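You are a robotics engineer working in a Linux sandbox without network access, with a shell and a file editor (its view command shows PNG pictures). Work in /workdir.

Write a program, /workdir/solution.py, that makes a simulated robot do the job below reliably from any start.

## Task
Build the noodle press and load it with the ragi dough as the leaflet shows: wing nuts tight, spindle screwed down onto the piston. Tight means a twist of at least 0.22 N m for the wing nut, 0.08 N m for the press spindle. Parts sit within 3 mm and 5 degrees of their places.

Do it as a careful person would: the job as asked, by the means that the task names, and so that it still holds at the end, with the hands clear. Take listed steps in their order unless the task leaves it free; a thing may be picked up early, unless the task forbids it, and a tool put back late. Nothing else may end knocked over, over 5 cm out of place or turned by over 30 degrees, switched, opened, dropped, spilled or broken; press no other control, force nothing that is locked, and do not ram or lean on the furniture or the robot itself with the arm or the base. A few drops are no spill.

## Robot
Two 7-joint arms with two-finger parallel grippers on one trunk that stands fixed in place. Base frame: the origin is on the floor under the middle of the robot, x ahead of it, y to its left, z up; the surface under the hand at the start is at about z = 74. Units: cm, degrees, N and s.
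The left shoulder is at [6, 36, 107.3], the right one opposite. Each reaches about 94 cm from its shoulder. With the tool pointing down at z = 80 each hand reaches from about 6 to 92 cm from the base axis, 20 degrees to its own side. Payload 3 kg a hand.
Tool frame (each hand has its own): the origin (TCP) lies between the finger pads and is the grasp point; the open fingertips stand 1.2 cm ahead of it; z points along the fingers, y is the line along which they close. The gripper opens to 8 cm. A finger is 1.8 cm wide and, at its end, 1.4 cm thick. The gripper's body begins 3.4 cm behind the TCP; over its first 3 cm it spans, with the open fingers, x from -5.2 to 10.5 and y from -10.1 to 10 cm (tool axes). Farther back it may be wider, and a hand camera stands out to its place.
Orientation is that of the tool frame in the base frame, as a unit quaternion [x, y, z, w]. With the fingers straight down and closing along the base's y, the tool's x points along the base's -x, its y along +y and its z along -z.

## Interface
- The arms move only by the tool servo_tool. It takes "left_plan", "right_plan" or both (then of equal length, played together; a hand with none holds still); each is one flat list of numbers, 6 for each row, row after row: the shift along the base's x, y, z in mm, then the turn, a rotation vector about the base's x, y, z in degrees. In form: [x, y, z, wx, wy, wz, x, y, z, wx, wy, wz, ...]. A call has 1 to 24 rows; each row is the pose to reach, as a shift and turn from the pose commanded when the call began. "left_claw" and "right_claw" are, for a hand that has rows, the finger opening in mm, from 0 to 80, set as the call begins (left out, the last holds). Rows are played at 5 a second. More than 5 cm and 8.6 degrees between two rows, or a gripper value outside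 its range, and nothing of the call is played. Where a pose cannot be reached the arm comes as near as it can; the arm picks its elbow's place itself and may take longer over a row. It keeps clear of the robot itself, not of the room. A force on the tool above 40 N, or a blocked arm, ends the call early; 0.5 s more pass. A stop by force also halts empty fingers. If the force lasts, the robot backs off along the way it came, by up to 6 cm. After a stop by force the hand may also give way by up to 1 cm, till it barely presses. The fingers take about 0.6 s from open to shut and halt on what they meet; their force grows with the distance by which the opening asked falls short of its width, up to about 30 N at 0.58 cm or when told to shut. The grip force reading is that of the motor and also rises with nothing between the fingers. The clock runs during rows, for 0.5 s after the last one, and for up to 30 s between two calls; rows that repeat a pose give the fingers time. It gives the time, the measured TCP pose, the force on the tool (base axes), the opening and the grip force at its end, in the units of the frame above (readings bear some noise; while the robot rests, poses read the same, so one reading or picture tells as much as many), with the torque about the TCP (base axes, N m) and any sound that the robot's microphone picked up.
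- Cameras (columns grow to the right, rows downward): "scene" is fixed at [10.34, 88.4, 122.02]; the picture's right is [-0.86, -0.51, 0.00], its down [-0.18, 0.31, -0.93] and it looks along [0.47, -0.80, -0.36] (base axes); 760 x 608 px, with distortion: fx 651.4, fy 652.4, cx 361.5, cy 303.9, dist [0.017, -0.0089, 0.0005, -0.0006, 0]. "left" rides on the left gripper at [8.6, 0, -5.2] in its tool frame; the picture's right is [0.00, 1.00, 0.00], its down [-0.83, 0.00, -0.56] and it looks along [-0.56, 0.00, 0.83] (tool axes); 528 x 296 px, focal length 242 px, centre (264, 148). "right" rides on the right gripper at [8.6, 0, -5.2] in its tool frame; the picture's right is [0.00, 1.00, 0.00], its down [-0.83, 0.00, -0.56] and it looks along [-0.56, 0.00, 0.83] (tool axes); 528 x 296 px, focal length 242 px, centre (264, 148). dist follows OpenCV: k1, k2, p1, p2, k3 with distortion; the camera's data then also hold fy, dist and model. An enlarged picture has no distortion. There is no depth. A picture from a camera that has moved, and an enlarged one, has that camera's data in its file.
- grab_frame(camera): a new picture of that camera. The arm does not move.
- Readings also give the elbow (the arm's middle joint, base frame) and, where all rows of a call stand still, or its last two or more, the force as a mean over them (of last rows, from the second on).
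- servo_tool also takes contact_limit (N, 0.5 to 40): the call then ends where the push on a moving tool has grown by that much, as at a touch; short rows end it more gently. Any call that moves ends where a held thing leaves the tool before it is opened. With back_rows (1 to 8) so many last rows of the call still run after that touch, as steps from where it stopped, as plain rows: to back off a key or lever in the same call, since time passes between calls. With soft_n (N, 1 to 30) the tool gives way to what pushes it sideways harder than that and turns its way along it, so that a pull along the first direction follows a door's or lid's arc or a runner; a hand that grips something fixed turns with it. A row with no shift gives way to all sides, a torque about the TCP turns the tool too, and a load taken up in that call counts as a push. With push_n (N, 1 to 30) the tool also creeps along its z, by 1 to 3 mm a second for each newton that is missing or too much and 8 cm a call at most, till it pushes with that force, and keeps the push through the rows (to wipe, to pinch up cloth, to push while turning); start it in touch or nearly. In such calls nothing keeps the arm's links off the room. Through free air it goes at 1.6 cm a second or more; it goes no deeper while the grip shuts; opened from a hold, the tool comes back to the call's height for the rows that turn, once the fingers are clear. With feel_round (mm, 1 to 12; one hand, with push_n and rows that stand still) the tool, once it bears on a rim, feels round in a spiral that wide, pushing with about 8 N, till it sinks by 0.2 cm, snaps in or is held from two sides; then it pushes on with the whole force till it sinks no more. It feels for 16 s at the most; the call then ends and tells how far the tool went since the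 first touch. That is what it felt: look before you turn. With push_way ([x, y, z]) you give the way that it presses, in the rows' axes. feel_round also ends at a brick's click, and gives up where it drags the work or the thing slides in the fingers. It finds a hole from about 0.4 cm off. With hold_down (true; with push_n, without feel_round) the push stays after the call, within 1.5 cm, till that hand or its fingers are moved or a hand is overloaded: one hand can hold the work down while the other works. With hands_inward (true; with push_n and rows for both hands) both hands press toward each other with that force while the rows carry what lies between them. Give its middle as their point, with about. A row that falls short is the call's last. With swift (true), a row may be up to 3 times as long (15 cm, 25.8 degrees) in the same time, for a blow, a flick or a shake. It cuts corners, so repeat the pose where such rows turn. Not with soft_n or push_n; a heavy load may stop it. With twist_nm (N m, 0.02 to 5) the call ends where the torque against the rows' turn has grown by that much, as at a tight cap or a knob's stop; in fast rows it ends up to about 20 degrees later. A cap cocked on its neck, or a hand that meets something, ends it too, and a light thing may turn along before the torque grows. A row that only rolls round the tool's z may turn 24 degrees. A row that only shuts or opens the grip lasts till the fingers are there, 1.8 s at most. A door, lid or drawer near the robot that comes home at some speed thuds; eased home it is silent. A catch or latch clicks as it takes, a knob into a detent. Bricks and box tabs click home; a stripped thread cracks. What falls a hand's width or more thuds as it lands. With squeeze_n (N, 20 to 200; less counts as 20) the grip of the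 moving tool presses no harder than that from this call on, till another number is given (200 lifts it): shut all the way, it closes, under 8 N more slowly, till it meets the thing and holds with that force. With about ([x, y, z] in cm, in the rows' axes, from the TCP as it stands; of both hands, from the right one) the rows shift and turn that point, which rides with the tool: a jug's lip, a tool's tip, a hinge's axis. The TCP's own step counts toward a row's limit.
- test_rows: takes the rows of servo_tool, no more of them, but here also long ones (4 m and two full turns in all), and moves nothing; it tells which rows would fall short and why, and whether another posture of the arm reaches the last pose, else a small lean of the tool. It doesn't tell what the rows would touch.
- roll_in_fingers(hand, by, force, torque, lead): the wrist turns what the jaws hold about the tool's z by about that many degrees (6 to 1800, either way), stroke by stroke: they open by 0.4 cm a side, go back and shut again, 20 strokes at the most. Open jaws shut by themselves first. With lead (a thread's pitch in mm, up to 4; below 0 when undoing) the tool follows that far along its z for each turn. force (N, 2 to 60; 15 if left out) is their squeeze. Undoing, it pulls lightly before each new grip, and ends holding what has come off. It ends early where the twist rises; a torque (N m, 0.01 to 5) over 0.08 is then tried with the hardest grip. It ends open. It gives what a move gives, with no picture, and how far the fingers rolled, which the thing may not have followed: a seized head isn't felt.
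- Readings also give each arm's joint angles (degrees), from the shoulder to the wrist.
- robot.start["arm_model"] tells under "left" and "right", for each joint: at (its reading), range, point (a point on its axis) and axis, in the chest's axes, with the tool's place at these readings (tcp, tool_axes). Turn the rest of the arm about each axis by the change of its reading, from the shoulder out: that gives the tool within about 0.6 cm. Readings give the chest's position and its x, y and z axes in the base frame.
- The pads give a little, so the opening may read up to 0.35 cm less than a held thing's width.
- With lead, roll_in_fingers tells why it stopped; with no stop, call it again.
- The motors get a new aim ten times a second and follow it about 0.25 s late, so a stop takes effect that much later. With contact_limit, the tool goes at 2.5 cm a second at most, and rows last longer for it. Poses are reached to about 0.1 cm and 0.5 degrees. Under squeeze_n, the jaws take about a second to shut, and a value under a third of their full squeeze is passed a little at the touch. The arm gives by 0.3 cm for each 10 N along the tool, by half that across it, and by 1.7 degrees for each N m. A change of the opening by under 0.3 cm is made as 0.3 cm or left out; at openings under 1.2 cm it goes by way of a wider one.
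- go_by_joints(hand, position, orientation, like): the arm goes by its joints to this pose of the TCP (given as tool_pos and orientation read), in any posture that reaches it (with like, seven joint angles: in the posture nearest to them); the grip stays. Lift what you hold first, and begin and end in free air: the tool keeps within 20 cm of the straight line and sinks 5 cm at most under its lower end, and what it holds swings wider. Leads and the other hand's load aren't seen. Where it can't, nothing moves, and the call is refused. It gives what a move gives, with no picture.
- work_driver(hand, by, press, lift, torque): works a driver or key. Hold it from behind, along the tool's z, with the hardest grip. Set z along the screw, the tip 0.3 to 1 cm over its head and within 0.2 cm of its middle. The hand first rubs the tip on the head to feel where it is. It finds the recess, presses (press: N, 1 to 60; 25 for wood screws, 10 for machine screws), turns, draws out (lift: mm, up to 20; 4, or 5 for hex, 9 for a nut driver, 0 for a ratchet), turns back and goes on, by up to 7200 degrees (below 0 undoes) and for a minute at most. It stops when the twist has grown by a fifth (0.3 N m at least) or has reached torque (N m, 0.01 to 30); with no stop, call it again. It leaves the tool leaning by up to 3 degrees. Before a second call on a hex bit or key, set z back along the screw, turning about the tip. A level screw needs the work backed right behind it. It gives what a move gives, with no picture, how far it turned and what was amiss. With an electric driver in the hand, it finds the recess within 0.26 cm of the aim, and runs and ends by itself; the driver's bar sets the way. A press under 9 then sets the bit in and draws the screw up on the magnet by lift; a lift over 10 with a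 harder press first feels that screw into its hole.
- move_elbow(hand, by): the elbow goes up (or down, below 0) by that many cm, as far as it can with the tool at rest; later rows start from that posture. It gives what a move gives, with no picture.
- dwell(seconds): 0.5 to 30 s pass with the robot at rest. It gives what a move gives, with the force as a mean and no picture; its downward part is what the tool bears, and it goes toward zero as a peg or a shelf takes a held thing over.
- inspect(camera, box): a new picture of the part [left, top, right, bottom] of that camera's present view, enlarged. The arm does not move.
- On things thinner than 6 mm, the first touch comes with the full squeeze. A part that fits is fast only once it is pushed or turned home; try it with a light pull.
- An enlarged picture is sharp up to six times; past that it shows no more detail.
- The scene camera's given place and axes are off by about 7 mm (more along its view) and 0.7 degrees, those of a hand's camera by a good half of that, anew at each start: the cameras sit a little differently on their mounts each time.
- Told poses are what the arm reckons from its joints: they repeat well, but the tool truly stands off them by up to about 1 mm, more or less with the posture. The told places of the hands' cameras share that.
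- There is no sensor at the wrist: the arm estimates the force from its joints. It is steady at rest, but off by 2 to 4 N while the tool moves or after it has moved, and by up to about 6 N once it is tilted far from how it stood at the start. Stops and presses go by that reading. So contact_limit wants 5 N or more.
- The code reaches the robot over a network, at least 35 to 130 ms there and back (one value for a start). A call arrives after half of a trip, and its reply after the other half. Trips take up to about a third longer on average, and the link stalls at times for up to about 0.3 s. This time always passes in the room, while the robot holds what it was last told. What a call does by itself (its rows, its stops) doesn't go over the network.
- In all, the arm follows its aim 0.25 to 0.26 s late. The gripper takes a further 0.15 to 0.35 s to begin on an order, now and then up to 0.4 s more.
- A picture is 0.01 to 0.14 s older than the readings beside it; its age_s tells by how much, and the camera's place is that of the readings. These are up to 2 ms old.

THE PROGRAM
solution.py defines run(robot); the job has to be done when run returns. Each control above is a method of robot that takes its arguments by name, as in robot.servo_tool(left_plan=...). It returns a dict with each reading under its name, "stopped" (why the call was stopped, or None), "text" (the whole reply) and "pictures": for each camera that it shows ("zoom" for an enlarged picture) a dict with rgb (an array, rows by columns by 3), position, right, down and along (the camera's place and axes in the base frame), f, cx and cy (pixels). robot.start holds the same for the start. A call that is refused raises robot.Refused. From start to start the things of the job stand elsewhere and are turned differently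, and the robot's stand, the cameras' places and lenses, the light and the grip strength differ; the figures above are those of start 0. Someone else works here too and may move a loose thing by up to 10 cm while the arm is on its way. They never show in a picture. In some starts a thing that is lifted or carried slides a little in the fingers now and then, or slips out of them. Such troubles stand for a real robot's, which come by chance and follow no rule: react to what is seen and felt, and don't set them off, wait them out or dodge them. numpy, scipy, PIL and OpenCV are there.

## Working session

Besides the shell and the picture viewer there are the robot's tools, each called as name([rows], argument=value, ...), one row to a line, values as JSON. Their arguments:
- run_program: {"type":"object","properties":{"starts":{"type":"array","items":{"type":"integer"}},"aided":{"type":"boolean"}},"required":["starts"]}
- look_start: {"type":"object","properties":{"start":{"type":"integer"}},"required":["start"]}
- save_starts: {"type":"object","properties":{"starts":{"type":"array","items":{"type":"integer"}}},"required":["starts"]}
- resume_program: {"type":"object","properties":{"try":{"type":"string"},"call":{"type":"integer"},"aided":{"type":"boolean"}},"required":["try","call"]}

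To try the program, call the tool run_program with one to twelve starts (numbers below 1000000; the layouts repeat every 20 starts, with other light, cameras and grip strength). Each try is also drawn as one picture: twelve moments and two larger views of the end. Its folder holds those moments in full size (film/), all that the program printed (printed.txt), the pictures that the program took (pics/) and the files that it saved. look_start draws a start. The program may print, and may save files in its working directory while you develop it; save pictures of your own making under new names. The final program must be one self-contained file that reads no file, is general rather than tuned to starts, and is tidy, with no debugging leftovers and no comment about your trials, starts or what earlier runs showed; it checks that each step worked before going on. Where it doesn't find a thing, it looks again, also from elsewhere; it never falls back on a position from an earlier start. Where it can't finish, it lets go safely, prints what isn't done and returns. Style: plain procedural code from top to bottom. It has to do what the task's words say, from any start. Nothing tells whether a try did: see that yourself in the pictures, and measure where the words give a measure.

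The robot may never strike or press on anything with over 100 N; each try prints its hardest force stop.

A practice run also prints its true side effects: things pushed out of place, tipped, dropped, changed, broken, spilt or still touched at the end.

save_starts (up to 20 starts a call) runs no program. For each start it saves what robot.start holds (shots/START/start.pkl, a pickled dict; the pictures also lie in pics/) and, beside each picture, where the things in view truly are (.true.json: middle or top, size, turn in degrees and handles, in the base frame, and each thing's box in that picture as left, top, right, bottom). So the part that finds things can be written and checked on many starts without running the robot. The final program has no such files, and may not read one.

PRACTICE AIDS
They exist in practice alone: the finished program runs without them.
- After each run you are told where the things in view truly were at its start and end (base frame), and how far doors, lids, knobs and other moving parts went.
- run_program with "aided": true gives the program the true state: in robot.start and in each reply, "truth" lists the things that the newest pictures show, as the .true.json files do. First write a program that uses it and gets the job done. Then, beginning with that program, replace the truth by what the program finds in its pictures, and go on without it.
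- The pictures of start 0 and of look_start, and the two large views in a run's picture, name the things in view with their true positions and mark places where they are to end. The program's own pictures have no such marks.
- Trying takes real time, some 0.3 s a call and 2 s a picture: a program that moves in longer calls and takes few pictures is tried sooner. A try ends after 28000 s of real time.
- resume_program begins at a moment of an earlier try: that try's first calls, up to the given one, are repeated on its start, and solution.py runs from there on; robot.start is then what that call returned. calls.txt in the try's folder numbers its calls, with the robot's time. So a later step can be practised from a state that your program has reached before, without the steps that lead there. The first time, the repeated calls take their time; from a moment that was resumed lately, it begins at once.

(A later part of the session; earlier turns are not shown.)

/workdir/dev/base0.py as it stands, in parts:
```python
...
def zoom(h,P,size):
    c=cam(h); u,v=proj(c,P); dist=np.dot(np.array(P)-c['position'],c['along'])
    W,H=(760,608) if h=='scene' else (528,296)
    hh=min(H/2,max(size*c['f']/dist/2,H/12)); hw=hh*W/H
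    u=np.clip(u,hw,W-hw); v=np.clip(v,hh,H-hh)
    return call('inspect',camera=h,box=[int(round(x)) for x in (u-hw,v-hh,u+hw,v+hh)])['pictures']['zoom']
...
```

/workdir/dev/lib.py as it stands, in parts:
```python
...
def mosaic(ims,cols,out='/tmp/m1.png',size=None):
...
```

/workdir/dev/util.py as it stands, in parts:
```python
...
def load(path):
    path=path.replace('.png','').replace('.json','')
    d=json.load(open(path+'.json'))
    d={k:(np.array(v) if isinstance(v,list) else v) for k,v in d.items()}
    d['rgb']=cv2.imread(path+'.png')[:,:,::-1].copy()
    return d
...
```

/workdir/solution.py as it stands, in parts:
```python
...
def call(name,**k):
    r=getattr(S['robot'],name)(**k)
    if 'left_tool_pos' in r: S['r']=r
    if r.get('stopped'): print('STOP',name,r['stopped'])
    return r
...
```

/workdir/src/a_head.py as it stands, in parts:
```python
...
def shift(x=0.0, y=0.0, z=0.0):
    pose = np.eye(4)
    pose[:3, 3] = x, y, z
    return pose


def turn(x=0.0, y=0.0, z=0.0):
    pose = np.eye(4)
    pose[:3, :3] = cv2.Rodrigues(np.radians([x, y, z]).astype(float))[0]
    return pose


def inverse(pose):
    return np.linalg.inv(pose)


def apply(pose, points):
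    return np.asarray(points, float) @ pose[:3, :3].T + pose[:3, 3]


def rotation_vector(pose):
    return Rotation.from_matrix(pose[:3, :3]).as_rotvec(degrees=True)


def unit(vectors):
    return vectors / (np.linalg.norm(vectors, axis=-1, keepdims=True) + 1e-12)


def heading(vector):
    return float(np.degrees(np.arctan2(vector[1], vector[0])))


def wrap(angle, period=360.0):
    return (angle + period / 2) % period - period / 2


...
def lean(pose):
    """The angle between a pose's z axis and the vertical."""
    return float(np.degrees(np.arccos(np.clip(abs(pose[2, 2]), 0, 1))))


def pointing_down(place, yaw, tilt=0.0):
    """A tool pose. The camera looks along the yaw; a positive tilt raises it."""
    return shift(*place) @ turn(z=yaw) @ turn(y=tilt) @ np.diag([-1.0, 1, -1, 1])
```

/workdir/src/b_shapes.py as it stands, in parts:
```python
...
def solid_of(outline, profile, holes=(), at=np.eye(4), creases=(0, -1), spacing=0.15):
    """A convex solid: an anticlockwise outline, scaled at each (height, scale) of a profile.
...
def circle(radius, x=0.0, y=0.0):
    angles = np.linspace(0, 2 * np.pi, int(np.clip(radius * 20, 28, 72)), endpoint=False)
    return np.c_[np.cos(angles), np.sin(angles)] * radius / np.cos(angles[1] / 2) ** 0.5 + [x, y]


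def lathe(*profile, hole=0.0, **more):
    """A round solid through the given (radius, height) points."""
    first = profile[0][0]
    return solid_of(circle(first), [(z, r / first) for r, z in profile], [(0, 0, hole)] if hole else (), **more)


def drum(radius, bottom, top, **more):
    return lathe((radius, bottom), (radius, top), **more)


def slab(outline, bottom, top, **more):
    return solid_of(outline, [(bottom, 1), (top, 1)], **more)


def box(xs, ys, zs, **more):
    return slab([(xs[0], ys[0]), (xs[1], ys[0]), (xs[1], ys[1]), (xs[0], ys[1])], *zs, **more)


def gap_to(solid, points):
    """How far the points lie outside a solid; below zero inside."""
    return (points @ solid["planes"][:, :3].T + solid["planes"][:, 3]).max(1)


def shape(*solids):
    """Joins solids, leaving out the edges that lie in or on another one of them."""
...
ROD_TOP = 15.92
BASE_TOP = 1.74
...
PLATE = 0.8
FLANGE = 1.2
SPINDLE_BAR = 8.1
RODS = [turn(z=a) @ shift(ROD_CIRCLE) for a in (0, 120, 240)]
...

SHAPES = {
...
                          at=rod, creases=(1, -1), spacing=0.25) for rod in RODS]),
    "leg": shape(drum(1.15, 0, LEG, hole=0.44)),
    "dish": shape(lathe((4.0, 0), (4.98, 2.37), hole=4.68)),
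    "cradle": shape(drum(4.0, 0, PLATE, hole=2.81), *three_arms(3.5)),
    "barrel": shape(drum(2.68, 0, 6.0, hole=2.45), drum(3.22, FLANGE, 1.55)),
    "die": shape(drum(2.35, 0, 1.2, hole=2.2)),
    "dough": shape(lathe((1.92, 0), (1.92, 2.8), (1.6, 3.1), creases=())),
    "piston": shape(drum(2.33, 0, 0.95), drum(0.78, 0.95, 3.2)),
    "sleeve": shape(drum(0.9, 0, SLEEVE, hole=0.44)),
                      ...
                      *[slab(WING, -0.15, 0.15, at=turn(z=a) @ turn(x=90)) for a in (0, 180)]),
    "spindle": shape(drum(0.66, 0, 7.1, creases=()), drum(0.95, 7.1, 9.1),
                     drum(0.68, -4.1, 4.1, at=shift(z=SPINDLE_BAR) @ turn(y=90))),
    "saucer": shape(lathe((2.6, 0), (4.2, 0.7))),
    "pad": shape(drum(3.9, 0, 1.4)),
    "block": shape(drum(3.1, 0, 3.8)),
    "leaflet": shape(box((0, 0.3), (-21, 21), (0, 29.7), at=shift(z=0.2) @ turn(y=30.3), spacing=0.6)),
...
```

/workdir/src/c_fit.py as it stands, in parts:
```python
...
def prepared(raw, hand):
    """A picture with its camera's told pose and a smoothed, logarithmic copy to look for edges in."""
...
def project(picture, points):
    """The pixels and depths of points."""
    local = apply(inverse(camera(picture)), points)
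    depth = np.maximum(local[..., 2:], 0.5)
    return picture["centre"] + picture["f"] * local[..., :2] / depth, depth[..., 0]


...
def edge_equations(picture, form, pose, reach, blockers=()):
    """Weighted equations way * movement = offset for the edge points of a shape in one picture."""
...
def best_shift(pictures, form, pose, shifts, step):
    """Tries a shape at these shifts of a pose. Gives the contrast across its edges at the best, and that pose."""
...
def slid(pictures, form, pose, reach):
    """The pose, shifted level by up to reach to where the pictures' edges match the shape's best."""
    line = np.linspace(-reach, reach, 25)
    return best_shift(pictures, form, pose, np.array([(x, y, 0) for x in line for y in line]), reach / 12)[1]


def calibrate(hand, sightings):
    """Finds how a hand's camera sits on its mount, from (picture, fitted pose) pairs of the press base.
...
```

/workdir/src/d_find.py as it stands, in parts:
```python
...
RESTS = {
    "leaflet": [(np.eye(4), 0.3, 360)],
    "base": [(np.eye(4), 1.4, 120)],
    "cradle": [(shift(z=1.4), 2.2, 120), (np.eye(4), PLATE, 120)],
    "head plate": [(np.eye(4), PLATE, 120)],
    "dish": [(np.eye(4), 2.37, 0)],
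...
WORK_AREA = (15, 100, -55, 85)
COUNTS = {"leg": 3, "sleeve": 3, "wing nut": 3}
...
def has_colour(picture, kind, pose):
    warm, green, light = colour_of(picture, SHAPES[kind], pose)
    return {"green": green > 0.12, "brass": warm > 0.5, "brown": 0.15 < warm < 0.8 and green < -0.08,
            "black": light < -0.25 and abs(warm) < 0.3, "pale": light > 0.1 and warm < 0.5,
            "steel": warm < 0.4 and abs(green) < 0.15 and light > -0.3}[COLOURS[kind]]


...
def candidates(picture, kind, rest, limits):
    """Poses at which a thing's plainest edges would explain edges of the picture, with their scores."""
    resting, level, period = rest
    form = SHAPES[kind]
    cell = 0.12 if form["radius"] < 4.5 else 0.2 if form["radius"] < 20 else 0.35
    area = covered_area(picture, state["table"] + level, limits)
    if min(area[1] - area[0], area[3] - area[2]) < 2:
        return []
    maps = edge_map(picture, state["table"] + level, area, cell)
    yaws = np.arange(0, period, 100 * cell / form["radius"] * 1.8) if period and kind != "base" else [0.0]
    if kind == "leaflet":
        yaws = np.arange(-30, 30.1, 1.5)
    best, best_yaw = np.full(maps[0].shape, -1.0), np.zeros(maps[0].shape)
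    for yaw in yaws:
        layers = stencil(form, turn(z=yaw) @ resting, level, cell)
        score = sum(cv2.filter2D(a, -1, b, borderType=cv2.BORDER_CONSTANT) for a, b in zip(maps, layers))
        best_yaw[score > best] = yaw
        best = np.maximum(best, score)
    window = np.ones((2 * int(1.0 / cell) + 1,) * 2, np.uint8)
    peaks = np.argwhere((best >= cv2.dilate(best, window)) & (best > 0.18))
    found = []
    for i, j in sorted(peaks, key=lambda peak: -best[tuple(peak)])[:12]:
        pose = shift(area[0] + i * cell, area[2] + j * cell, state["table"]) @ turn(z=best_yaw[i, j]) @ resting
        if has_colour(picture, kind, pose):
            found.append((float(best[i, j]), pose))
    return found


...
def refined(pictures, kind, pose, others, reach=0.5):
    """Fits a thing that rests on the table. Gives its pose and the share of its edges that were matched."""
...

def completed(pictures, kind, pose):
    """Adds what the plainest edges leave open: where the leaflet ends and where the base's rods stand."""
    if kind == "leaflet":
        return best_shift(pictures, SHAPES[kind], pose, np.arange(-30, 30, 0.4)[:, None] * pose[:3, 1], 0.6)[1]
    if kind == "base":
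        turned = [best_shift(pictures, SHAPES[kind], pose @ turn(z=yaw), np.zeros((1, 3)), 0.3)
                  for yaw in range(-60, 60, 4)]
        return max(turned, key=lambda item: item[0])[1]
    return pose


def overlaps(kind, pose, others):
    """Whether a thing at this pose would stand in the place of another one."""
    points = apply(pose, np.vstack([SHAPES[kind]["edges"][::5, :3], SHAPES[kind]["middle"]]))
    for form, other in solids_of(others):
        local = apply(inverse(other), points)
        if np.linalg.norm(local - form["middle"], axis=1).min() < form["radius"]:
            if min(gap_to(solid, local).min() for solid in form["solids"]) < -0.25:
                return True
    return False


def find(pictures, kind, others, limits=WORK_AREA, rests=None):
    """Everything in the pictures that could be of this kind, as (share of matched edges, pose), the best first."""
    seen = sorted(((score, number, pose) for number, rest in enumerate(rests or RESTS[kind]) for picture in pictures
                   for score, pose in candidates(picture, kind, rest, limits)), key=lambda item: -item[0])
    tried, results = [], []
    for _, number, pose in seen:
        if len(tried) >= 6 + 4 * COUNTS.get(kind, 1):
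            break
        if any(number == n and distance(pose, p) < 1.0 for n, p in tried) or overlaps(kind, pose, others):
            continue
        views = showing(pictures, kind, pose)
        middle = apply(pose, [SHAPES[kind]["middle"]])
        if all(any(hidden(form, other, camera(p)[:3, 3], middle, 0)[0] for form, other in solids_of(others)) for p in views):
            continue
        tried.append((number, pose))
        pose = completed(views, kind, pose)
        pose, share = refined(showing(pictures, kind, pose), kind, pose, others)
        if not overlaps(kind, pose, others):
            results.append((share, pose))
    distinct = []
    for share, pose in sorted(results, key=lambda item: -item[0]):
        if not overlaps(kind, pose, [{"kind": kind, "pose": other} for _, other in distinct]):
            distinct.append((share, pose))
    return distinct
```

```bash
cd /workdir && python - <<'EOF'
s=open('src/b_shapes.py').read()
for a,b in [('lathe((4.0, 0), (4.98, 2.37), hole=4.68)','lathe((3.85, 0), (4.98, 2.37), hole=4.68)'),
('drum(2.68, 0, 6.0, hole=2.45), drum(3.22, FLANGE, 1.55)','drum(2.73, 0, 6.0, hole=2.55), drum(3.21, FLANGE, 1.56)'),('FLANGE = 1.2','FLANGE = 1.15'),
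('drum(2.35, 0, 1.2, hole=2.2)','drum(2.36, 0.07, 1.15, hole=2.21)'),
('lathe((1.92, 0), (1.92, 2.8), (1.6, 3.1), creases=())','lathe((1.7, 0), (1.92, 0.3), (1.92, 2.77), (1.65, 3.1), creases=())'),
('drum(2.33, 0, 0.95), drum(0.78, 0.95, 3.2)','drum(2.34, 0.1, 0.92), drum(0.78, 0.92, 3.14)'),
('drum(0.66, 0, 7.1, creases=()), drum(0.95, 7.1, 9.1)','drum(0.7, 0, 7.4, creases=()), drum(0.98, 7.4, 9.2)'),
('drum(0.68, -4.1, 4.1','drum(0.67, -4.0, 4.0'),('SPINDLE_BAR = 8.1','SPINDLE_BAR = 8.35'),('drum(3.1, 0, 3.8)','drum(3.15, 0, 4.05)')]:
    assert a in s,a; s=s.replace(a,b)
s+='''def filled(form):
    """Points all over the surface of a shape."""
    corners = np.vstack([solid["corners"] for solid in form["solids"]])
    cell = float(np.clip(form["radius"] / 16, 0.4, 1.0))
    axes = [np.arange(low, high + cell, cell) for low, high in zip(corners.min(0), corners.max(0))]
    grid = np.stack(np.meshgrid(*axes), -1).reshape(-1, 3)
    points = [corners, form["edges"][:, :3]]
    for solid in form["solids"]:
        gaps = grid @ solid["planes"][:, :3].T + solid["planes"][:, 3]
        near = np.abs(gaps.max(1)) < cell / 2
        faces = solid["planes"][gaps[near].argmax(1), :3]
        flat = grid[near] - faces * gaps[near].max(1)[:, None]
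        points.append(flat[gap_to(solid, flat) < 0.01])
    points = np.vstack(points)
    return points[np.unique(np.round(points / 0.3), axis=0, return_index=True)[1]]


CLOUDS = {kind: filled(form) for kind, form in SHAPES.items()}

# The gripper without its fingers, in the tool frame: body, mount, camera, its stalk, flange and plug.
HAND_BODY = [
    solid_of([(-1.9, -10.2), (1.9, -10.2), (1.9, 10.2), (-1.9, 10.2)], [(-3.4, 1), (-3.39, 1)]),
]


'''
s=s[:s.index('# The gripper without its fingers')]+'''def beam(section, low, high, axis):
    """A convex section, given in the other two axes in their turn, drawn out along the x or the y axis."""
    frame = np.eye(4)
    frame[:3, :3] = np.roll(np.eye(3), -1 - axis, 1)
    return slab(section, low, high, at=frame, spacing=5)


# The gripper without its fingers, in the tool frame: body, side box, camera, stalk, flange and plug.
HAND_BODY = [
    beam([(-11, -3.1), (-6, -2.6), (-3.4, -1.8), (-3.4, 1.8), (-6, 2.6), (-11, 3.1)], -10.2, 10.2, 1),
    box((-5.2, 0), (-1.6, 1.6), (-8.3, -4.5), spacing=5),
    box((7.9, 10.9), (-1.3, 1.3), (-8.0, -4.3), spacing=5),
    beam([(-10, 2), (-8, 2), (-5.5, 9), (-7.5, 9)], -0.7, 0.7, 1),
    box((-3.6, 3.6), (-8.8, 0), (-15.5, -11), spacing=5),
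    box((-2, 2), (0, 10.5), (-13, -8), spacing=5),
    drum(4.5, -22, -11, spacing=5),
]
FINGER = [(0, -3.7), (2.6, -3.7), (2.6, -2.5), (1.4, 1.2), (0, 1.2)]


def fingers(gap, margin=0.0):
    section = np.array(FINGER) + [gap / 2, 0] + margin * np.array([(-1, 0), (1, 0), (1, 0), (1, 1), (-1, 1)])
    return [beam(side, -0.95 - margin, 0.95 + margin, 0) for side in (section, section[::-1] * [-1, 1])]


'''
open('src/b_shapes.py','w').write(s)
EOF
cat > src/e_move.py <<'EOF'
# ---------------------------------------------------------------- moving and looking

SHOULDERS = {"left": np.array([6, 36, 107.3]), "right": np.array([6, -36, 107.3])}
SIDE = {"left": 1, "right": -1}
CAMERA = shift(8.6, 0, -5.2) @ turn(y=-34.26) @ turn(z=90)
TRAVEL = 30.0


def command(name, **arguments):
    reply = getattr(state["robot"], name)(**arguments)
    if "left_tool_pos" in reply:
        state["reading"] = reply
    return reply


def tool(hand):
    pose = shift(*state["reading"][hand + "_tool_pos"])
    pose[:3, :3] = Rotation.from_quat(state["reading"][hand + "_orientation"]).as_matrix()
    return pose


def gap(hand):
    return state["reading"][hand + "_finger_gap"]


def force(hand):
    return np.array(state["reading"][hand + "_ft_force"])


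def differs(a, b, length, angle):
    return np.linalg.norm(a[:3, 3] - b[:3, 3]) > length or np.linalg.norm(rotation_vector(inverse(a) @ b)) > angle


def aim(hand):
    """The pose that the arm was last sent to, from which rows count."""
    sent = state["aim"].get(hand)
    return tool(hand) if sent is None or differs(sent, tool(hand), 0.5, 2.5) else sent


def play(hand, poses, opening=None, **options):
    """Sends a hand through poses in one call. Gives why it was stopped, or None."""
    start = aim(hand)
    rows = [np.r_[10 * (pose[:3, 3] - start[:3, 3]), rotation_vector(pose @ inverse(start))] for pose in poses]
    options[hand + "_plan"] = [round(float(value), 3) for value in np.ravel(rows)]
    if opening is not None:
        options[hand + "_claw"] = float(np.clip(10 * opening, 0, 80))
    stopped = command("servo_tool", **options).get("stopped")
    state["aim"][hand] = None if stopped or "push_n" in options or "soft_n" in options else poses[-1]
    return stopped


def wrist_turn(hand, pose):
    """How far the last joint stands from the middle of its range, roughly, with the tool at this pose."""
    return wrap(heading(pose[:3, 1]) - 90 - heading(pose[:3, 3] - SHOULDERS[hand]) + 45 * SIDE[hand])


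def path(hand, start, end, step=4.0, angle=7.5):
    """Poses along a straight line, turning the way round that the wrist allows."""
    swing = heading(end[:3, 3] - SHOULDERS[hand]) - heading(start[:3, 3] - SHOULDERS[hand])
    yaw = wrist_turn(hand, end) - wrist_turn(hand, start) + swing
    rest = rotation_vector(inverse(start) @ turn(z=-yaw) @ end)
    offset = end[:3, 3] - start[:3, 3]
    count = int(np.ceil(max(1, np.linalg.norm(offset) / step, np.hypot(yaw, np.linalg.norm(rest)) / angle)))
    spin = shift(*-start[:3, 3]) @ start
    return [shift(*(start[:3, 3] + offset * t)) @ turn(z=yaw * t) @ spin @ turn(*(rest * t))
            for t in np.arange(1, count + 1) / count]


def move(hand, *targets, step=4.0, opening=None, **options):
    """Moves a hand along straight lines through the targets. Gives why it was stopped, or None."""
    poses = []
    for target in targets:
        poses += path(hand, poses[-1] if poses else aim(hand), target, step)
    poses.append(poses[-1])
    for first in range(0, len(poses), 22):
        stopped = play(hand, poses[first:first + 22], opening, **options)
        if stopped:
            return stopped
    return None


def raised(pose, height):
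    """The pose, moved straight up to at least this height over the table."""
    return shift(z=max(0.0, state["table"] + height - pose[2, 3])) @ pose


def park(hand):
    if state["parked"] != hand and state["parked"] != "both":
        move(hand, raised(aim(hand), TRAVEL), pointing_down((34, 52 * SIDE[hand], state["table"] + 40), 0))


def travel(hand, target, opening=None):
    """Goes up, across and down to a pose, with the other hand out of the way."""
    other = HANDS[hand == "left"]
    if state["working"] != hand:
        move(other, raised(aim(other), TRAVEL), pointing_down((34, 52 * SIDE[other], state["table"] + 40), 0))
        state["working"] = hand
    return move(hand, raised(aim(hand), TRAVEL), raised(target, TRAVEL), target, opening=opening)


def set_fingers(hand, opening, **options):
    return play(hand, [aim(hand)] * 5, opening, **options)


def photograph(hand, point=None, size=None):
    """A picture from a hand's camera: all of its view, or enlarged to this size round a point."""
    if point is None:
        raw = command("grab_frame", camera=hand)["pictures"][hand]
    else:
        lens = state["lens"][hand]
        local = apply(inverse(tool(hand) @ CAMERA @ state["mount"][hand]), point)
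        whole = np.array(lens["rgb"].shape[1::-1])
        half = whole / 2 * np.clip(size * lens["f"] / max(local[2], 1) / whole[1], 1 / 6, 1)
        middle = np.clip([lens["cx"], lens["cy"]] + lens["f"] * local[:2] / max(local[2], 1), half, whole - half)
        corners = [int(round(value)) for value in (*(middle - half), *(middle + half))]
        raw = command("inspect", camera=hand, box=corners)["pictures"]["zoom"]
    picture = prepared(raw, hand)
    picture["blockers"] = [({"solids": fingers(gap(hand), 0.15), "middle": np.zeros(3), "radius": 9}, tool(hand))]
    return picture


def viewpoint(point, away, yaw, slant):
    """The tool pose from which its camera looks at a point from this far away, slanted from the vertical."""
    pose = pointing_down((0, 0, 0), yaw, 34.26 - slant) @ CAMERA
    return shift(*(np.asarray(point) - pose[:3, 3] - away * pose[:3, 2])) @ pose @ inverse(CAMERA)


# ---------------------------------------------------------------- keeping clear

def arm_joints(hand, pose):
    """Where the wrist and the elbow will be, roughly, with the tool at this pose."""
    shoulder, back = SHOULDERS[hand], pose[:3, 3] - 20.7 * pose[:3, 2]
    wrist = back
    for _ in range(2):
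        line = wrist - shoulder
        length = np.linalg.norm(line)
        along = (length ** 2 + 32.7 ** 2 - 39.3 ** 2) / (2 * length)
        elbow = shoulder + along * unit(line) + np.sqrt(max(0, 32.7 ** 2 - along ** 2)) * unit(np.cross(line, np.cross([0, 0, 1], line)))
        wrist = back + 8.8 * unit(np.cross(pose[:3, 2], np.cross(elbow - back, pose[:3, 2])))
    return wrist, elbow


def reachable(hand, pose, margin=4.0):
    wrist = arm_joints(hand, pose)[0]
    return 21 < np.linalg.norm(wrist - SHOULDERS[hand]) < 72 - margin and abs(wrist_turn(hand, pose)) < 140


def gap_to_line(points, a, b):
    part = np.clip((points - a) @ (b - a) / ((b - a) @ (b - a)), 0, 1)
    return np.linalg.norm(points - a - part[:, None] * (b - a), axis=1)


def cloud_of(things):
    return np.vstack([apply(thing["pose"], CLOUDS[thing["kind"]]) for thing in things])


def clearance(hand, pose, solids, cloud):
    """The least distance, up to 2 cm, of a hand and forearm from the table and from a cloud of points.

    It counts the way straight down to the pose as well. The fingers may come close to the table.
    """
    least = min(2.0, *(apply(pose, solid["corners"])[:, 2].min() - state["table"] + 0.3 for solid in HAND_BODY))
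    wrist, elbow = arm_joints(hand, pose)
    axle = unit(np.cross(pose[:3, 2], elbow - wrist))
    least = min(least, wrist[2] - 7 * abs(axle[2]) - 6 - state["table"])
    high = cloud[cloud[:, 2] > wrist[2] - 15]
    if len(high):
        least = min(least, gap_to_line(high, wrist - 7 * axle, wrist + 7 * axle).min() - 5.5,
                    gap_to_line(high, wrist, elbow).min() - 6)
    near = cloud[np.linalg.norm(cloud[:, :2] - (pose[:3, 3] - 8 * pose[:3, 2])[:2], axis=1) < 14 + 0.2 * lean(pose)]
    for rise in (0, 1.5, 3, 5, 8):
        local = apply(inverse(shift(z=rise) @ pose), near[near[:, 2] > pose[2, 3] + rise - 4])
        for solid in solids:
            inside = ((local > solid["corners"].min(0) - least) & (local < solid["corners"].max(0) + least)).all(1)
            if inside.any():
                least = min(least, gap_to(solid, local[inside]).min())
        if least < 0:
            break
    return float(least)


EOF
python - <<'EOF'
s=open('/workdir/src/e_move.py').read()
i=s.index('def park('); j=s.index('def travel(')
open('/workdir/src/e_move.py','w').write(s[:i]+s[j:])
EOF
cat > src/f_survey.py <<'EOF'
# ---------------------------------------------------------------- getting to know the table

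HOLDERS = {"cradle": "pad", "dough": "saucer", "spindle": "block"}


def survey(offset=0.0):
    """Pictures of the whole table from above, by both hands."""
    pictures = []
    rows = [(32, 3), (37, 14), (41, 25), (42, 37)]
    for hand, ys in (("right", (0, -28)), ("left", (56, 28))):
        for y in ys:
            for x, slant in rows:
                eye = np.array([x, y + offset, state["table"] + 47])
                pose = viewpoint(eye, 0, 0, slant)
                travel(hand, pose, opening=8)
                pictures.append(photograph(hand, apply(pose @ CAMERA, [0, 0, 47]), 29))
            rows.reverse()
    return pictures


def sight_base(picture, guess, reach):
    """Fits the base to one picture alone. Gives its pose and the share of its edges that were matched."""
    return fit([picture], SHAPES["base"], slid([picture], SHAPES["base"], guess, reach), [1, 1, 1, 0.5, 0.5, 5], 0.6)


def calibrate_hand(hand, base):
    """Looks at the base from several sides to learn how the hand's camera sits. Gives the base's pose."""
    middle = base[:3, 3] + [0, 0, 9]
    ahead = heading(middle - SHOULDERS[hand])
    sightings = []
    for yaw, slant in ((0, 34), (-55, 42), (55, 42), (90, 25), (-90, 25), (0, 8), (0, 50)):
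        poses = [viewpoint(middle, away, ahead + yaw, slant) for away in (31, 35, 40)]
        poses = [pose for pose in poses if reachable(hand, pose, 2) and pose[2, 3] > state["table"] + 22]
        if not poses:
            continue
        travel(hand, poses[0])
        picture = photograph(hand, middle, 23)
        pose, share = sight_base(picture, base if sightings else completed([picture], "base", base), 1.5)
        trace('calib',hand,yaw,slant,desc(pose),share)
        if share > 0.65:
            sightings.append((picture, pose))
            base = shift(pose[0, 3], pose[1, 3], state["table"]) @ turn(z=heading(pose[:3, 0]))
    return calibrate(hand, sightings) if sightings else None


def take_stock(pictures):
    """Adds to the known things what is still missing and shows in the pictures."""
    for kind, rests in RESTS.items():
        missing = COUNTS.get(kind, 1) - sum(thing["kind"] == kind for thing in state["things"])
        for share, pose in find(pictures, kind, state["things"], rests=rests[:1])[:missing] if missing else ():
            trace(kind,desc(pose),'%.2f'%share)
            if share > 0.45:
                state["things"].append({"kind": kind, "pose": pose})
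                if kind in HOLDERS:
                    state["things"].append({"kind": HOLDERS[kind], "pose": shift(*pose[:2, 3], state["table"])})


def set_up(robot):
    state.update(robot=robot, reading=robot.start, lens=robot.start["pictures"], table=74.0, things=[], aim={},
                 working=None, mount={hand: np.eye(4) for hand in HANDS})


def get_to_know():
    pictures = survey()
    base = max((item for picture in pictures for item in candidates(picture, "base", RESTS["base"][0], WORK_AREA)),
               key=lambda item: item[0])[1]
    for hand in ("right", "left"):
        base = calibrate_hand(hand, base)
        trace(hand,'mount',desc(state['mount'][hand]),'base',desc(base))
    state["things"].append({"kind": "base", "pose": base})
    take_stock(pictures)


EOF
sed -i 's/return {"green": green > 0.12/return {"green": green > 0.06/' src/d_find.py
cat > dev/dbg.py <<'EOF'
import pickle,time,sys,os
np.set_printoptions(precision=2,suppress=True,linewidth=200)
_log=[]
def trace(*a):
    with open('trace.txt','a') as f: print('[%d %.0f]'%(state.get('calls',0),state['reading']['clock']),*a,file=f)
def desc(p): return '%6.2f %6.2f %6.2f rv %s'%(*p[:3,3],np.round(rotation_vector(p),2))
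_command=command
def command(name,**k):
    r=_command(name,**k); state['calls']=state.get('calls',0)+1
    if r.get('stopped'): trace('STOP',r['stopped'])
    e=extra(r)
    if name not in('inspect','grab_frame') and e and state.get('verbose',1) : trace('   >',e[:400])
    return r
def extra(r):
    return ' | '.join(l for l in r['text'].split('\n') if l and not l.startswith(('left_','right_','left j','right j','chest','clock','truth')))
def show(h,tag=''):
    r=state['reading']; p=tool(h)
    trace(tag,'p',p[:3,3],'rv',rotation_vector(p@np.diag([-1.,1,-1,1])),'F',r[h+'_ft_force'],'T',r[h+'_wrist_torque'],'gap',r[h+'_finger_gap'],'gf',r[h+'_finger_force'])
def save(name):
    pickle.dump({k:v for k,v in state.items() if k not in('robot','lens')},open(name+'.pkl','wb')); trace('saved',name,'at call',state['calls'])
def restore(robot,path):
    state.update(pickle.load(open(path,'rb'))); state['robot']=robot
    state['lens']={h:dict(rgb=np.zeros((296,528,3)),f=241.9,cx=264,cy=148) for h in HANDS}
    if os.path.exists(os.path.dirname(path)+'/pics/000_left.json'):
        import json
        for h in HANDS: state['lens'][h]['f']=json.load(open(os.path.dirname(path)+f'/pics/000_{h}.json'))['f']
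def overlay(pic,items,name,blockers=()):
    im=cv2.resize(pic['rgb'][:,:,::-1],None,fx=2,fy=2,interpolation=cv2.INTER_CUBIC).copy()
    for form,pose in items:
        P,_,_,_,good=edge_equations(pic,form,pose,0.05,[b for b in [*items,*blockers] if b[1] is not pose])
        for u,g in zip(project(pic,P)[0],good):
            cv2.circle(im,(int((u[0]*2-.5)*16),int((u[1]*2-.5)*16)),14,(0,255,0) if g else (0,0,255),-1,cv2.LINE_AA,4)
    cv2.imwrite('o%04d_%s.jpg'%(state['calls'],name.replace(' ','_')),im)
EOF
cat > dev/x1.py <<'EOF'
def run(robot):
    set_up(robot)
    get_to_know()
    save('known')
EOF
cat > build.sh <<'EOF'
#!/bin/bash
cd /workdir; cat src/*.py dev/dbg.py $1 > solution.py; python -c "compile(open('solution.py').read(),'s','exec')"
EOF
chmod +x build.sh; ./build.sh dev/x1.py; time python -c "
import solution as s, numpy as np
np.set_printoptions(precision=3,suppress=True)
print(s.CAMERA); print({k:len(v) for k,v in s.CLOUDS.items()}); print([ (x['corners'].min(0),x['corners'].max(0),s.gap_to(x,x['corners'].mean(0)[None])) for x in s.HAND_BODY[:4]+s.fingers(2)])"
```

```text
[[ 0.    -0.826 -0.563  8.6  ]
 [ 1.     0.     0.     0.   ]
 [ 0.    -0.563  0.826 -5.2  ]
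 [ 0.     0.     0.     1.   ]]
{'base': 3734, 'leg': 482, 'dish': 1842, 'cradle': 1243, 'barrel': 1962, 'die': 449, 'dough': 544, 'piston': 581, 'sleeve': 393, 'head plate': 1162, 'wing nut': 200, 'spindle': 798, 'saucer': 892, 'pad': 1008, 'block': 1307, 'leaflet': 2109}
[(array([ -3.1, -10.2, -11. ]), array([ 3.1, 10.2, -3.4]), array([-2.667])), (array([-5.2, -1.6, -8.3]), array([ 0. ,  1.6, -4.5]), array([-1.6])), (array([ 7.9, -1.3, -8. ]), array([10.9,  1.3, -4.3]), array([-1.3])), (array([  2. ,  -0.7, -10. ]), array([ 9. ,  0.7, -5.5]), array([-0.7])), (array([-0.95,  1.  , -3.7 ]), array([0.95, 3.6 , 1.2 ]), array([-0.909])), (array([-0.95, -3.6 , -3.7 ]), array([ 0.95, -1.  ,  1.2 ]), array([-0.909]))]
real	0m0.863s
user	0m0.784s
sys	0m0.220s
```

run_program(starts=[0,7])

```text
start 0: the program ran to its end; ended at 97 s after 64 calls; force stops 0; side effects: none; picture: runs/009_start0/film.png
truly, at the start (base frame, cm): press base middle [61.5, 4.6, 82.0], turned -84.0 degrees; steel noodle dish middle [54.7, 21.5, 75.2], turned -91.0 degrees; barrel cradle middle [71.0, 23.2, 75.8], turned -90.0 degrees; head plate middle [83.1, 43.0, 75.0], turned -24.0 degrees; press barrel middle [46.3, -35.6, 77.0], turned 74.0 degrees; noodle die middle [57.8, -36.4, 74.6], turned 49.0 degrees; ragi dough middle [50.9, -19.5, 75.9], turned -99.0 degrees; brass piston middle [60.9, -17.4, 75.6], turned -152.0 degrees; black press leg middle [77.7, -21.4, 76.7], turned 113.0 degrees; steel press sleeve middle [75.3, 12.4, 77.1], turned 64.0 degrees; black press leg middle [42.7, -24.5, 76.7], turned 101.0 degrees; steel press sleeve middle [47.0, -2.2, 77.1], turned 84.0 degrees; black press leg middle [78.0, -39.8, 76.7], turned 31.0 degrees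; steel press sleeve middle [61.2, -25.5, 77.1], turned 66.0 degrees; wing nut middle [76.9, -28.2, 74.9], turned 93.0 degrees; wing nut middle [47.0, 3.8, 74.9], turned -50.0 degrees
truly, at the end (base frame, cm): press base middle [61.5, 4.6, 82.0], turned -84.0 degrees; steel noodle dish middle [54.7, 21.5, 75.2], turned -91.0 degrees; barrel cradle middle [71.0, 23.2, 75.8], turned -90.0 degrees; head plate middle [83.1, 43.0, 75.0], turned -24.0 degrees; press barrel middle [46.3, -35.6, 77.0], turned 74.0 degrees; noodle die middle [57.8, -36.4, 74.6], turned 49.0 degrees; ragi dough middle [50.9, -19.5, 75.9], turned -99.0 degrees; brass piston middle [60.9, -17.4, 75.6], turned -152.0 degrees; black press leg middle [77.7, -21.4, 76.7], turned 113.0 degrees; steel press sleeve middle [75.3, 12.4, 77.1], turned 64.0 degrees; black press leg middle [42.7, -24.5, 76.7], turned 101.0 degrees; steel press sleeve middle [47.0, -2.2, 77.1], turned 84.0 degrees; black press leg middle [78.0, -39.8, 76.7], turned 31.0 degrees; steel press sleeve middle [61.2, -25.5, 77.1], turned 66.0 degrees; wing nut middle [76.9, -28.2, 74.9], turned 93.0 degrees; wing nut middle [47.0, 3.8, 74.9], turned -50.0 degrees

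start 7: the program ran to its end; ended at 83 s after 59 calls; force stops 0; side effects: none; picture: runs/009_start7/film.png
truly, at the start (base frame, cm): press base middle [65.6, 15.7, 82.0], turned -91.0 degrees; steel noodle dish middle [47.3, 29.6, 75.2], turned 160.0 degrees; barrel cradle middle [72.5, 33.6, 75.8], turned -89.0 degrees; head plate middle [80.0, 53.3, 75.0], turned -100.0 degrees; press barrel middle [72.1, -12.6, 77.0], turned -139.0 degrees; noodle die middle [52.1, -22.8, 74.6], turned 100.0 degrees; ragi dough middle [49.8, -2.7, 75.9], turned -77.0 degrees; brass piston middle [69.8, -0.5, 75.6], turned -20.0 degrees; black press leg middle [43.2, 6.9, 76.7], turned -44.0 degrees; steel press sleeve middle [79.3, 13.8, 77.1], turned 37.0 degrees; black press leg middle [61.8, -24.6, 76.7], turned -165.0 degrees; steel press sleeve middle [78.9, -21.9, 77.1], turned -62.0 degrees; black press leg middle [61.6, -3.4, 76.7], turned 56.0 degrees; steel press sleeve middle [79.7, 3.2, 77.1], turned -42.0 degrees; wing nut middle [51.7, 18.8, 74.9], turned 47.0 degrees; wing nut middle [58.8, -10.2, 74.9], turned 175.0 degrees
truly, at the end (base frame, cm): press base middle [65.6, 15.7, 82.0], turned -91.0 degrees; steel noodle dish middle [47.3, 29.6, 75.2], turned 160.0 degrees; barrel cradle middle [72.5, 33.6, 75.8], turned -89.0 degrees; head plate middle [80.0, 53.3, 75.0], turned -100.0 degrees; press barrel middle [72.1, -12.6, 77.0], turned -139.0 degrees; noodle die middle [52.1, -22.8, 74.6], turned 100.0 degrees; ragi dough middle [49.8, -2.7, 75.9], turned -77.0 degrees; brass piston middle [69.8, -0.5, 75.6], turned -20.0 degrees; black press leg middle [43.2, 6.9, 76.7], turned -44.0 degrees; steel press sleeve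 middle [79.3, 13.8, 77.1], turned 37.0 degrees; black press leg middle [61.8, -24.6, 76.7], turned -165.0 degrees; steel press sleeve middle [78.9, -21.9, 77.1], turned -62.0 degrees; black press leg middle [61.6, -3.4, 76.7], turned 56.0 degrees; steel press sleeve middle [79.7, 3.2, 77.1], turned -42.0 degrees; wing nut middle [51.7, 18.8, 74.9], turned 47.0 degrees; wing nut middle [58.8, -10.2, 74.9], turned 175.0 degrees
```

```bash
cd /workdir; cat runs/009_start0/trace.txt | cut -c1-150; grep -v calib runs/009_start7/trace.txt | cut -c1-150
```

```text
[37 44] calib right 0 34  61.39   4.47  73.99 rv [-0.12  0.11  6.11] 0.8670478913509649
[39 48] calib right -55 42  61.35   4.59  73.93 rv [0.04 0.26 6.23] 0.8424507658643327
[41 52] calib right 55 42  61.59   4.47  73.94 rv [-0.24 -0.09  6.17] 0.8059701492537313
[43 55] calib right 90 25  61.64   4.50  74.01 rv [-0.15 -0.09  6.21] 0.8405081157374735
[46 61] calib right -90 25  61.35   4.72  73.99 rv [0.14 0.07 6.21] 0.8404558404558404
[48 65] calib right 0 50  61.43   4.49  73.90 rv [-0.18  0.19  6.27] 0.83451536643026
[48 65] right mount   0.08   0.02   0.02 rv [-0.22 -0.04  0.12] base  61.50   4.61  74.02 rv [-0.   -0.    6.08]
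[51 73] calib left 0 34  61.81   4.54  74.28 rv [-0.34  0.6   9.58] 0.6313432835820896
[53 76] calib left -55 42  61.55   4.53  74.18 rv [-0.06 -0.29  6.34] 0.6258555133079848
[55 81] calib left 55 42  61.77   4.68  74.10 rv [ 0.16 -0.23 10.64] 0.6985401459854015
[57 84] calib left 90 25  61.89   4.70  74.06 rv [ 0.58  0.25 10.95] 0.6525787965616046
[60 91] calib left -90 25  61.49   4.50  74.21 rv [-0.5   0.28 11.98] 0.7205056179775281
[62 95] calib left 0 8  61.98   4.33  74.08 rv [-0.23  0.41 10.24] 0.6310751104565537
[64 97] calib left 0 50  62.02   4.60  73.93 rv [-0.38  0.07  9.89] 0.5245374094931617
[64 97] left mount   0.19   0.06   0.04 rv [ 0.41 -0.17 -0.04] base  61.68   4.63  73.97 rv [-0.01  0.03 11.14]
[64 97] leaflet  85.56  -2.82  74.01 rv [ 0.18 -4.45  3.04] 0.81
[64 97] cradle  69.42  23.09  75.44 rv [0.   0.02 0.07] 0.71
[64 97] head plate  82.29  41.40  74.24 rv [ 0.    0.1  65.99] 0.83
[64 97] dish  54.92  21.39  74.09 rv [-0.05 -0.02  2.2 ] 0.73
[64 97] spindle  58.23  34.51  73.98 rv [  0.01  -0.04 137.37] 0.50
[64 97] barrel  46.25 -35.51  74.00 rv [-0.02 -0.04 -1.96] 0.78
[64 97] dough  50.94 -19.40  74.41 rv [-0.02  0.01 -0.83] 1.00
[64 97] piston  60.83 -17.34  73.95 rv [0.01 0.04 0.07] 0.84
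[64 97] die  57.83 -36.29  74.00 rv [-0.01  0.01 -2.41] 0.85
[64 97] leg  42.67 -24.36  74.07 rv [  0.01  -0.12 -20.2 ] 0.99
[64 97] leg  77.77 -21.30  73.98 rv [-0.04 -0.12 21.6 ] 0.95
[64 97] leg  78.11 -39.66  73.95 rv [  0.    -0.05 -13.17] 0.93
[64 97] sleeve  46.94  -2.07  73.98 rv [-0.02  0.02 -0.58] 0.89
[64 97] sleeve  61.17 -25.44  73.97 rv [-0.11 -0.    2.42] 0.80
[64 97] sleeve  75.57  12.04  73.94 rv [-0.01  0.05  3.6 ] 0.49
[64 97] wing nut  69.35 -11.78  74.90 rv [89.11 16.33 16.24] 0.74
[64 97] wing nut  75.83 -28.15  74.86 rv [67.82 71.11 72.17] 0.72
[64 97] wing nut  47.75   4.56  74.95 rv [ 82.37 -41.26 -37.02] 0.61
[64 97] saved known at call 64
[43 52] right mount  -0.42   0.28   0.25 rv [ 0.36  0.04 -0.39] base  65.56  15.89  73.98 rv [-0.    0.01  2.69]
[59 83] left mount   0.29   0.04  -0.56 rv [-0.02 -0.11 -0.2 ] base  65.61  15.73  74.06 rv [ 0.    0.03 -0.69]
[59 83] leaflet  85.19  19.52  74.05 rv [ 0.27 -4.05  6.51] 0.68
[59 83] cradle  70.85  33.61  75.32 rv [0.07 0.1  0.64] 0.91
[59 83] head plate  78.33  53.66  73.91 rv [  0.07   0.02 110.25] 0.95
[59 83] dish  47.19  29.62  73.99 rv [ 0.02 -0.01 -1.04] 0.99
[59 83] spindle  59.83  49.59  74.15 rv [ 0.09  0.08 93.01] 0.72
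[59 83] barrel  72.03 -12.30  73.92 rv [ 0.05 -0.02 -1.81] 0.67
[59 83] dough  49.69  -2.50  74.49 rv [-0.01  0.02  1.44] 1.00
[59 83] piston  69.49  -0.16  73.89 rv [ 0.   -0.05  2.39] 0.71
[59 83] die  52.17 -22.51  73.97 rv [-0.01  0.02  2.69] 0.90
[59 83] leg  43.13   7.06  74.20 rv [ 0.13  0.   -2.7 ] 0.92
[59 83] leg  61.87 -24.28  73.88 rv [0.12 0.01 9.93] 0.87
[59 83] leg  61.40  -3.09  74.03 rv [0.12 0.13 4.86] 0.84
[59 83] sleeve  78.81 -21.62  73.88 rv [-0.01  0.02 10.42] 0.73
[59 83] sleeve  79.49   3.43  73.99 rv [-0.01  0.   -1.04] 0.65
[59 83] sleeve  78.80  13.98  74.16 rv [0.06 0.01 9.65] 0.63
[59 83] wing nut  58.51 -11.01  74.83 rv [  6.91 124.98 124.49] 0.72
[59 83] wing nut  50.67  19.63  75.14 rv [84.7  37.61 37.99] 0.71
[59 83] wing nut  49.09  14.55  75.03 rv [ 89.59 -12.61 -13.78] 0.68
[59 83] saved known at call 59
```

```bash
cd /workdir && python - <<'EOF'
s=open('src/b_shapes.py').read()
s=s.replace('''SHAPES = {
    "base": shape(lathe((8.77, -0.04), (8.77, 1.47), (8.57, BASE_TOP), creases=()), drum(4.6, BASE_TOP, 2.18, hole=4.34),
                  *[lathe((0.4, BASE_TOP), (0.4, ROD_TOP - 1.05), (0.4, ROD_TOP - 0.17), (0.3, ROD_TOP),
                          at=rod, creases=(1, -1), spacing=0.25) for rod in RODS]),''','''DISC = shape(lathe((8.77, -0.04), (8.77, 1.47), (8.57, BASE_TOP), creases=()), drum(4.6, BASE_TOP, 2.18, hole=4.34))
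POSTS = shape(*[lathe((0.4, BASE_TOP), (0.4, ROD_TOP - 1.05), (0.4, ROD_TOP - 0.17), (0.3, ROD_TOP),
                      at=rod, creases=(1, -1), spacing=0.25) for rod in RODS])
SHAPES = {
    "base": shape(*DISC["solids"], *POSTS["solids"]),''')
open('src/b_shapes.py','w').write(s)
s=open('src/d_find.py').read()
i=s.index('def completed('); j=s.index('def overlaps(')
s=s[:i]+s[j:]
s=s.replace('''        pose = completed(views, kind, pose)
''','''        if kind == "leaflet":
            pose = best_shift(views, SHAPES[kind], pose, np.arange(-30, 30, 0.4)[:, None] * pose[:3, 1], 0.6)[1]
''')
open('src/d_find.py','w').write(s)
s=open('src/f_survey.py').read()
i=s.index('def sight_base('); j=s.index('def calibrate_hand(')
s=s[:i]+'''def sight_base(picture, guess, reach, swing):
    """Fits the base to one picture: its disc first, then its rods, turned by up to swing from the guess."""
    pose = fit([picture], DISC, slid([picture], DISC, guess, reach), [1, 1, 0.5, 0.2, 0.2, 0.01], 0.4)[0]
    nudges = np.array([(x, y, 0) for x in (-0.12, 0, 0.12) for y in (-0.12, 0, 0.12)])
    turned = [best_shift([picture], POSTS, pose @ turn(z=yaw), nudges, 0.15) for yaw in np.arange(-swing, swing, 1.5)]
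    return fit([picture], SHAPES["base"], max(turned, key=lambda item: item[0])[1], [1, 1, 1, 0.5, 0.5, 5], 0.3)


'''+s[j:]
s=s.replace('sight_base(picture, base if sightings else completed([picture], "base", base), 1.5)','sight_base(picture, base, 1.5, 4.5 if len(sightings) > 1 else 60)').replace('share > 0.65','share > 0.7')
open('src/f_survey.py','w').write(s)
EOF
cat >> dev/lib.py <<'EOF'
import cv2
def loadpic(path,hand):
    d=json.load(open(path+'.json')); d['rgb']=cv2.imread(path+'.png')[:,:,::-1].copy(); return prepared(d,hand)
def trace(*a): print(*a)
EOF
cat > dev/t9.py <<'EOF'
exec(open('dev/lib.py').read())
for s,b in ((0,shift(61.9,4.9,74)),(7,shift(65.0,16.2,74))):
    F=sorted(glob.glob(f'runs/009_start{s}/pics/*zoom.png'))
    for f in F[16:]:
        t=time.time(); p,q=sight_base(loadpic(f[:-4],'left'),b,1.5,60); print(desc(p),'%.2f %.1fs'%(q,time.time()-t))
    st=pickle.load(open(f'runs/009_start{s}/known.pkl','rb'))
    P=[loadpic(f[:-4],'right' if i<8 else 'left') for i,f in enumerate(F[:16])]
    p=[t for t in st['things'] if t['kind']=='leaflet'][0]['pose']
    for i in range(3):
        p,q=refined(P,'leaflet',p,[]); print(desc(p),q)
EOF
OMP_NUM_THREADS=1 python dev/t9.py
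```

```text
 61.39   4.47  73.99 rv [-0.11  0.11  6.09] 0.87 0.3s
 61.35   4.59  73.93 rv [0.05 0.27 6.22] 0.84 0.3s
 61.59   4.47  73.93 rv [-0.23 -0.09  6.15] 0.81 0.3s
 61.64   4.49  74.02 rv [-0.15 -0.09  6.19] 0.84 0.3s
 61.35   4.73  73.99 rv [0.14 0.06 6.22] 0.84 0.3s
 61.43   4.49  73.90 rv [-0.19  0.2   6.26] 0.84 0.3s
 61.90   4.31  74.25 rv [-0.11 -0.11  6.57] 0.67 0.3s
 61.51   4.44  74.05 rv [-0.12 -0.07  6.51] 0.62 0.3s
 61.49   4.39  74.64 rv [-0.09 -0.05  7.25] 0.78 0.3s
 61.66   4.56  74.56 rv [ 0.12 -0.09  5.84] 0.75 0.3s
 61.42   4.42  74.86 rv [-0.17  0.07  6.  ] 0.81 0.3s
 61.98   4.26  74.07 rv [-0.03 -0.32  5.89] 0.64 0.3s
 61.90   4.28  74.26 rv [-0.07  0.29  6.1 ] 0.66 0.3s
 85.21  -2.84  73.97 rv [ 0.22 -3.75  3.14] 0.7773279352226721
 85.21  -2.84  73.97 rv [ 0.29 -3.48  3.24] 0.7894736842105263
 85.21  -2.83  73.97 rv [ 0.37 -3.22  3.32] 0.7935222672064778
 65.10  16.14  74.25 rv [ 0.04  0.35 -0.7 ] 0.87 0.3s
 65.60  16.31  74.18 rv [ 0.24  0.31 -0.77] 0.85 0.3s
 65.01  15.60  74.26 rv [-0.23  0.17 -0.67] 0.86 0.3s
 65.05  16.13  74.16 rv [ 0.    0.4  -0.56] 0.83 0.3s
 65.35  15.51  74.08 rv [ 0.4  -0.07 -0.12] 0.66 0.3s
 65.48  15.32  73.62 rv [ 0.06 -0.16 -0.88] 0.79 0.3s
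 66.00  15.79  73.52 rv [ 0.16  0.25 -0.78] 0.85 0.3s
 65.87  15.86  73.53 rv [ 0.06  0.18 -0.78] 0.88 0.3s
 65.49  15.81  73.96 rv [ 0.18 -0.08 -1.32] 0.69 0.3s
 65.55  15.52  73.49 rv [ 0.13  0.03 -0.95] 0.83 0.3s
 65.89  15.44  73.70 rv [ 0.02 -0.27  0.53] 0.76 0.3s
 84.97  19.68  74.37 rv [ 0.29 -6.06  7.52] 0.7636363636363637
 84.77  19.66  74.59 rv [ 0.22 -4.33  7.54] 0.7890909090909091
 84.53  19.61  74.85 rv [ 0.12 -2.19  7.49] 0.7883211678832117
```

```bash
cd /workdir && cat > dev/t9.py <<'EOF'
exec(open('dev/lib.py').read())
ims=[]
for s,b,I in ((0,shift(61.9,4.9,74),(6,7,8,10)),(7,shift(65.0,16.2,74),(4,8))):
    F=sorted(glob.glob(f'runs/009_start{s}/pics/*zoom.png'))
    for i in I:
        f=F[16+i]; pic=loadpic(f[:-4],'left'); p,q=sight_base(pic,b,1.5,60); ims.append(overlay(pic,SHAPES['base'],p,scale=2)[:,150:900]); print(pic['f'],pic['faint'],json.load(open(f[:-4]+'.json')).get('age_s'))
mosaic(ims,3,size=(660,520))
EOF
OMP_NUM_THREADS=1 python dev/t9.py
```

```text
399.2 0.018211303744465113 0.04
397.8 0.018068977631628513 0.047
397.8 0.0188711229711771 0.04
397.8 0.016310955863445997 0.025
399.2 0.019281157292425632 0.137
397.8 0.019928426016122103 0.127
```

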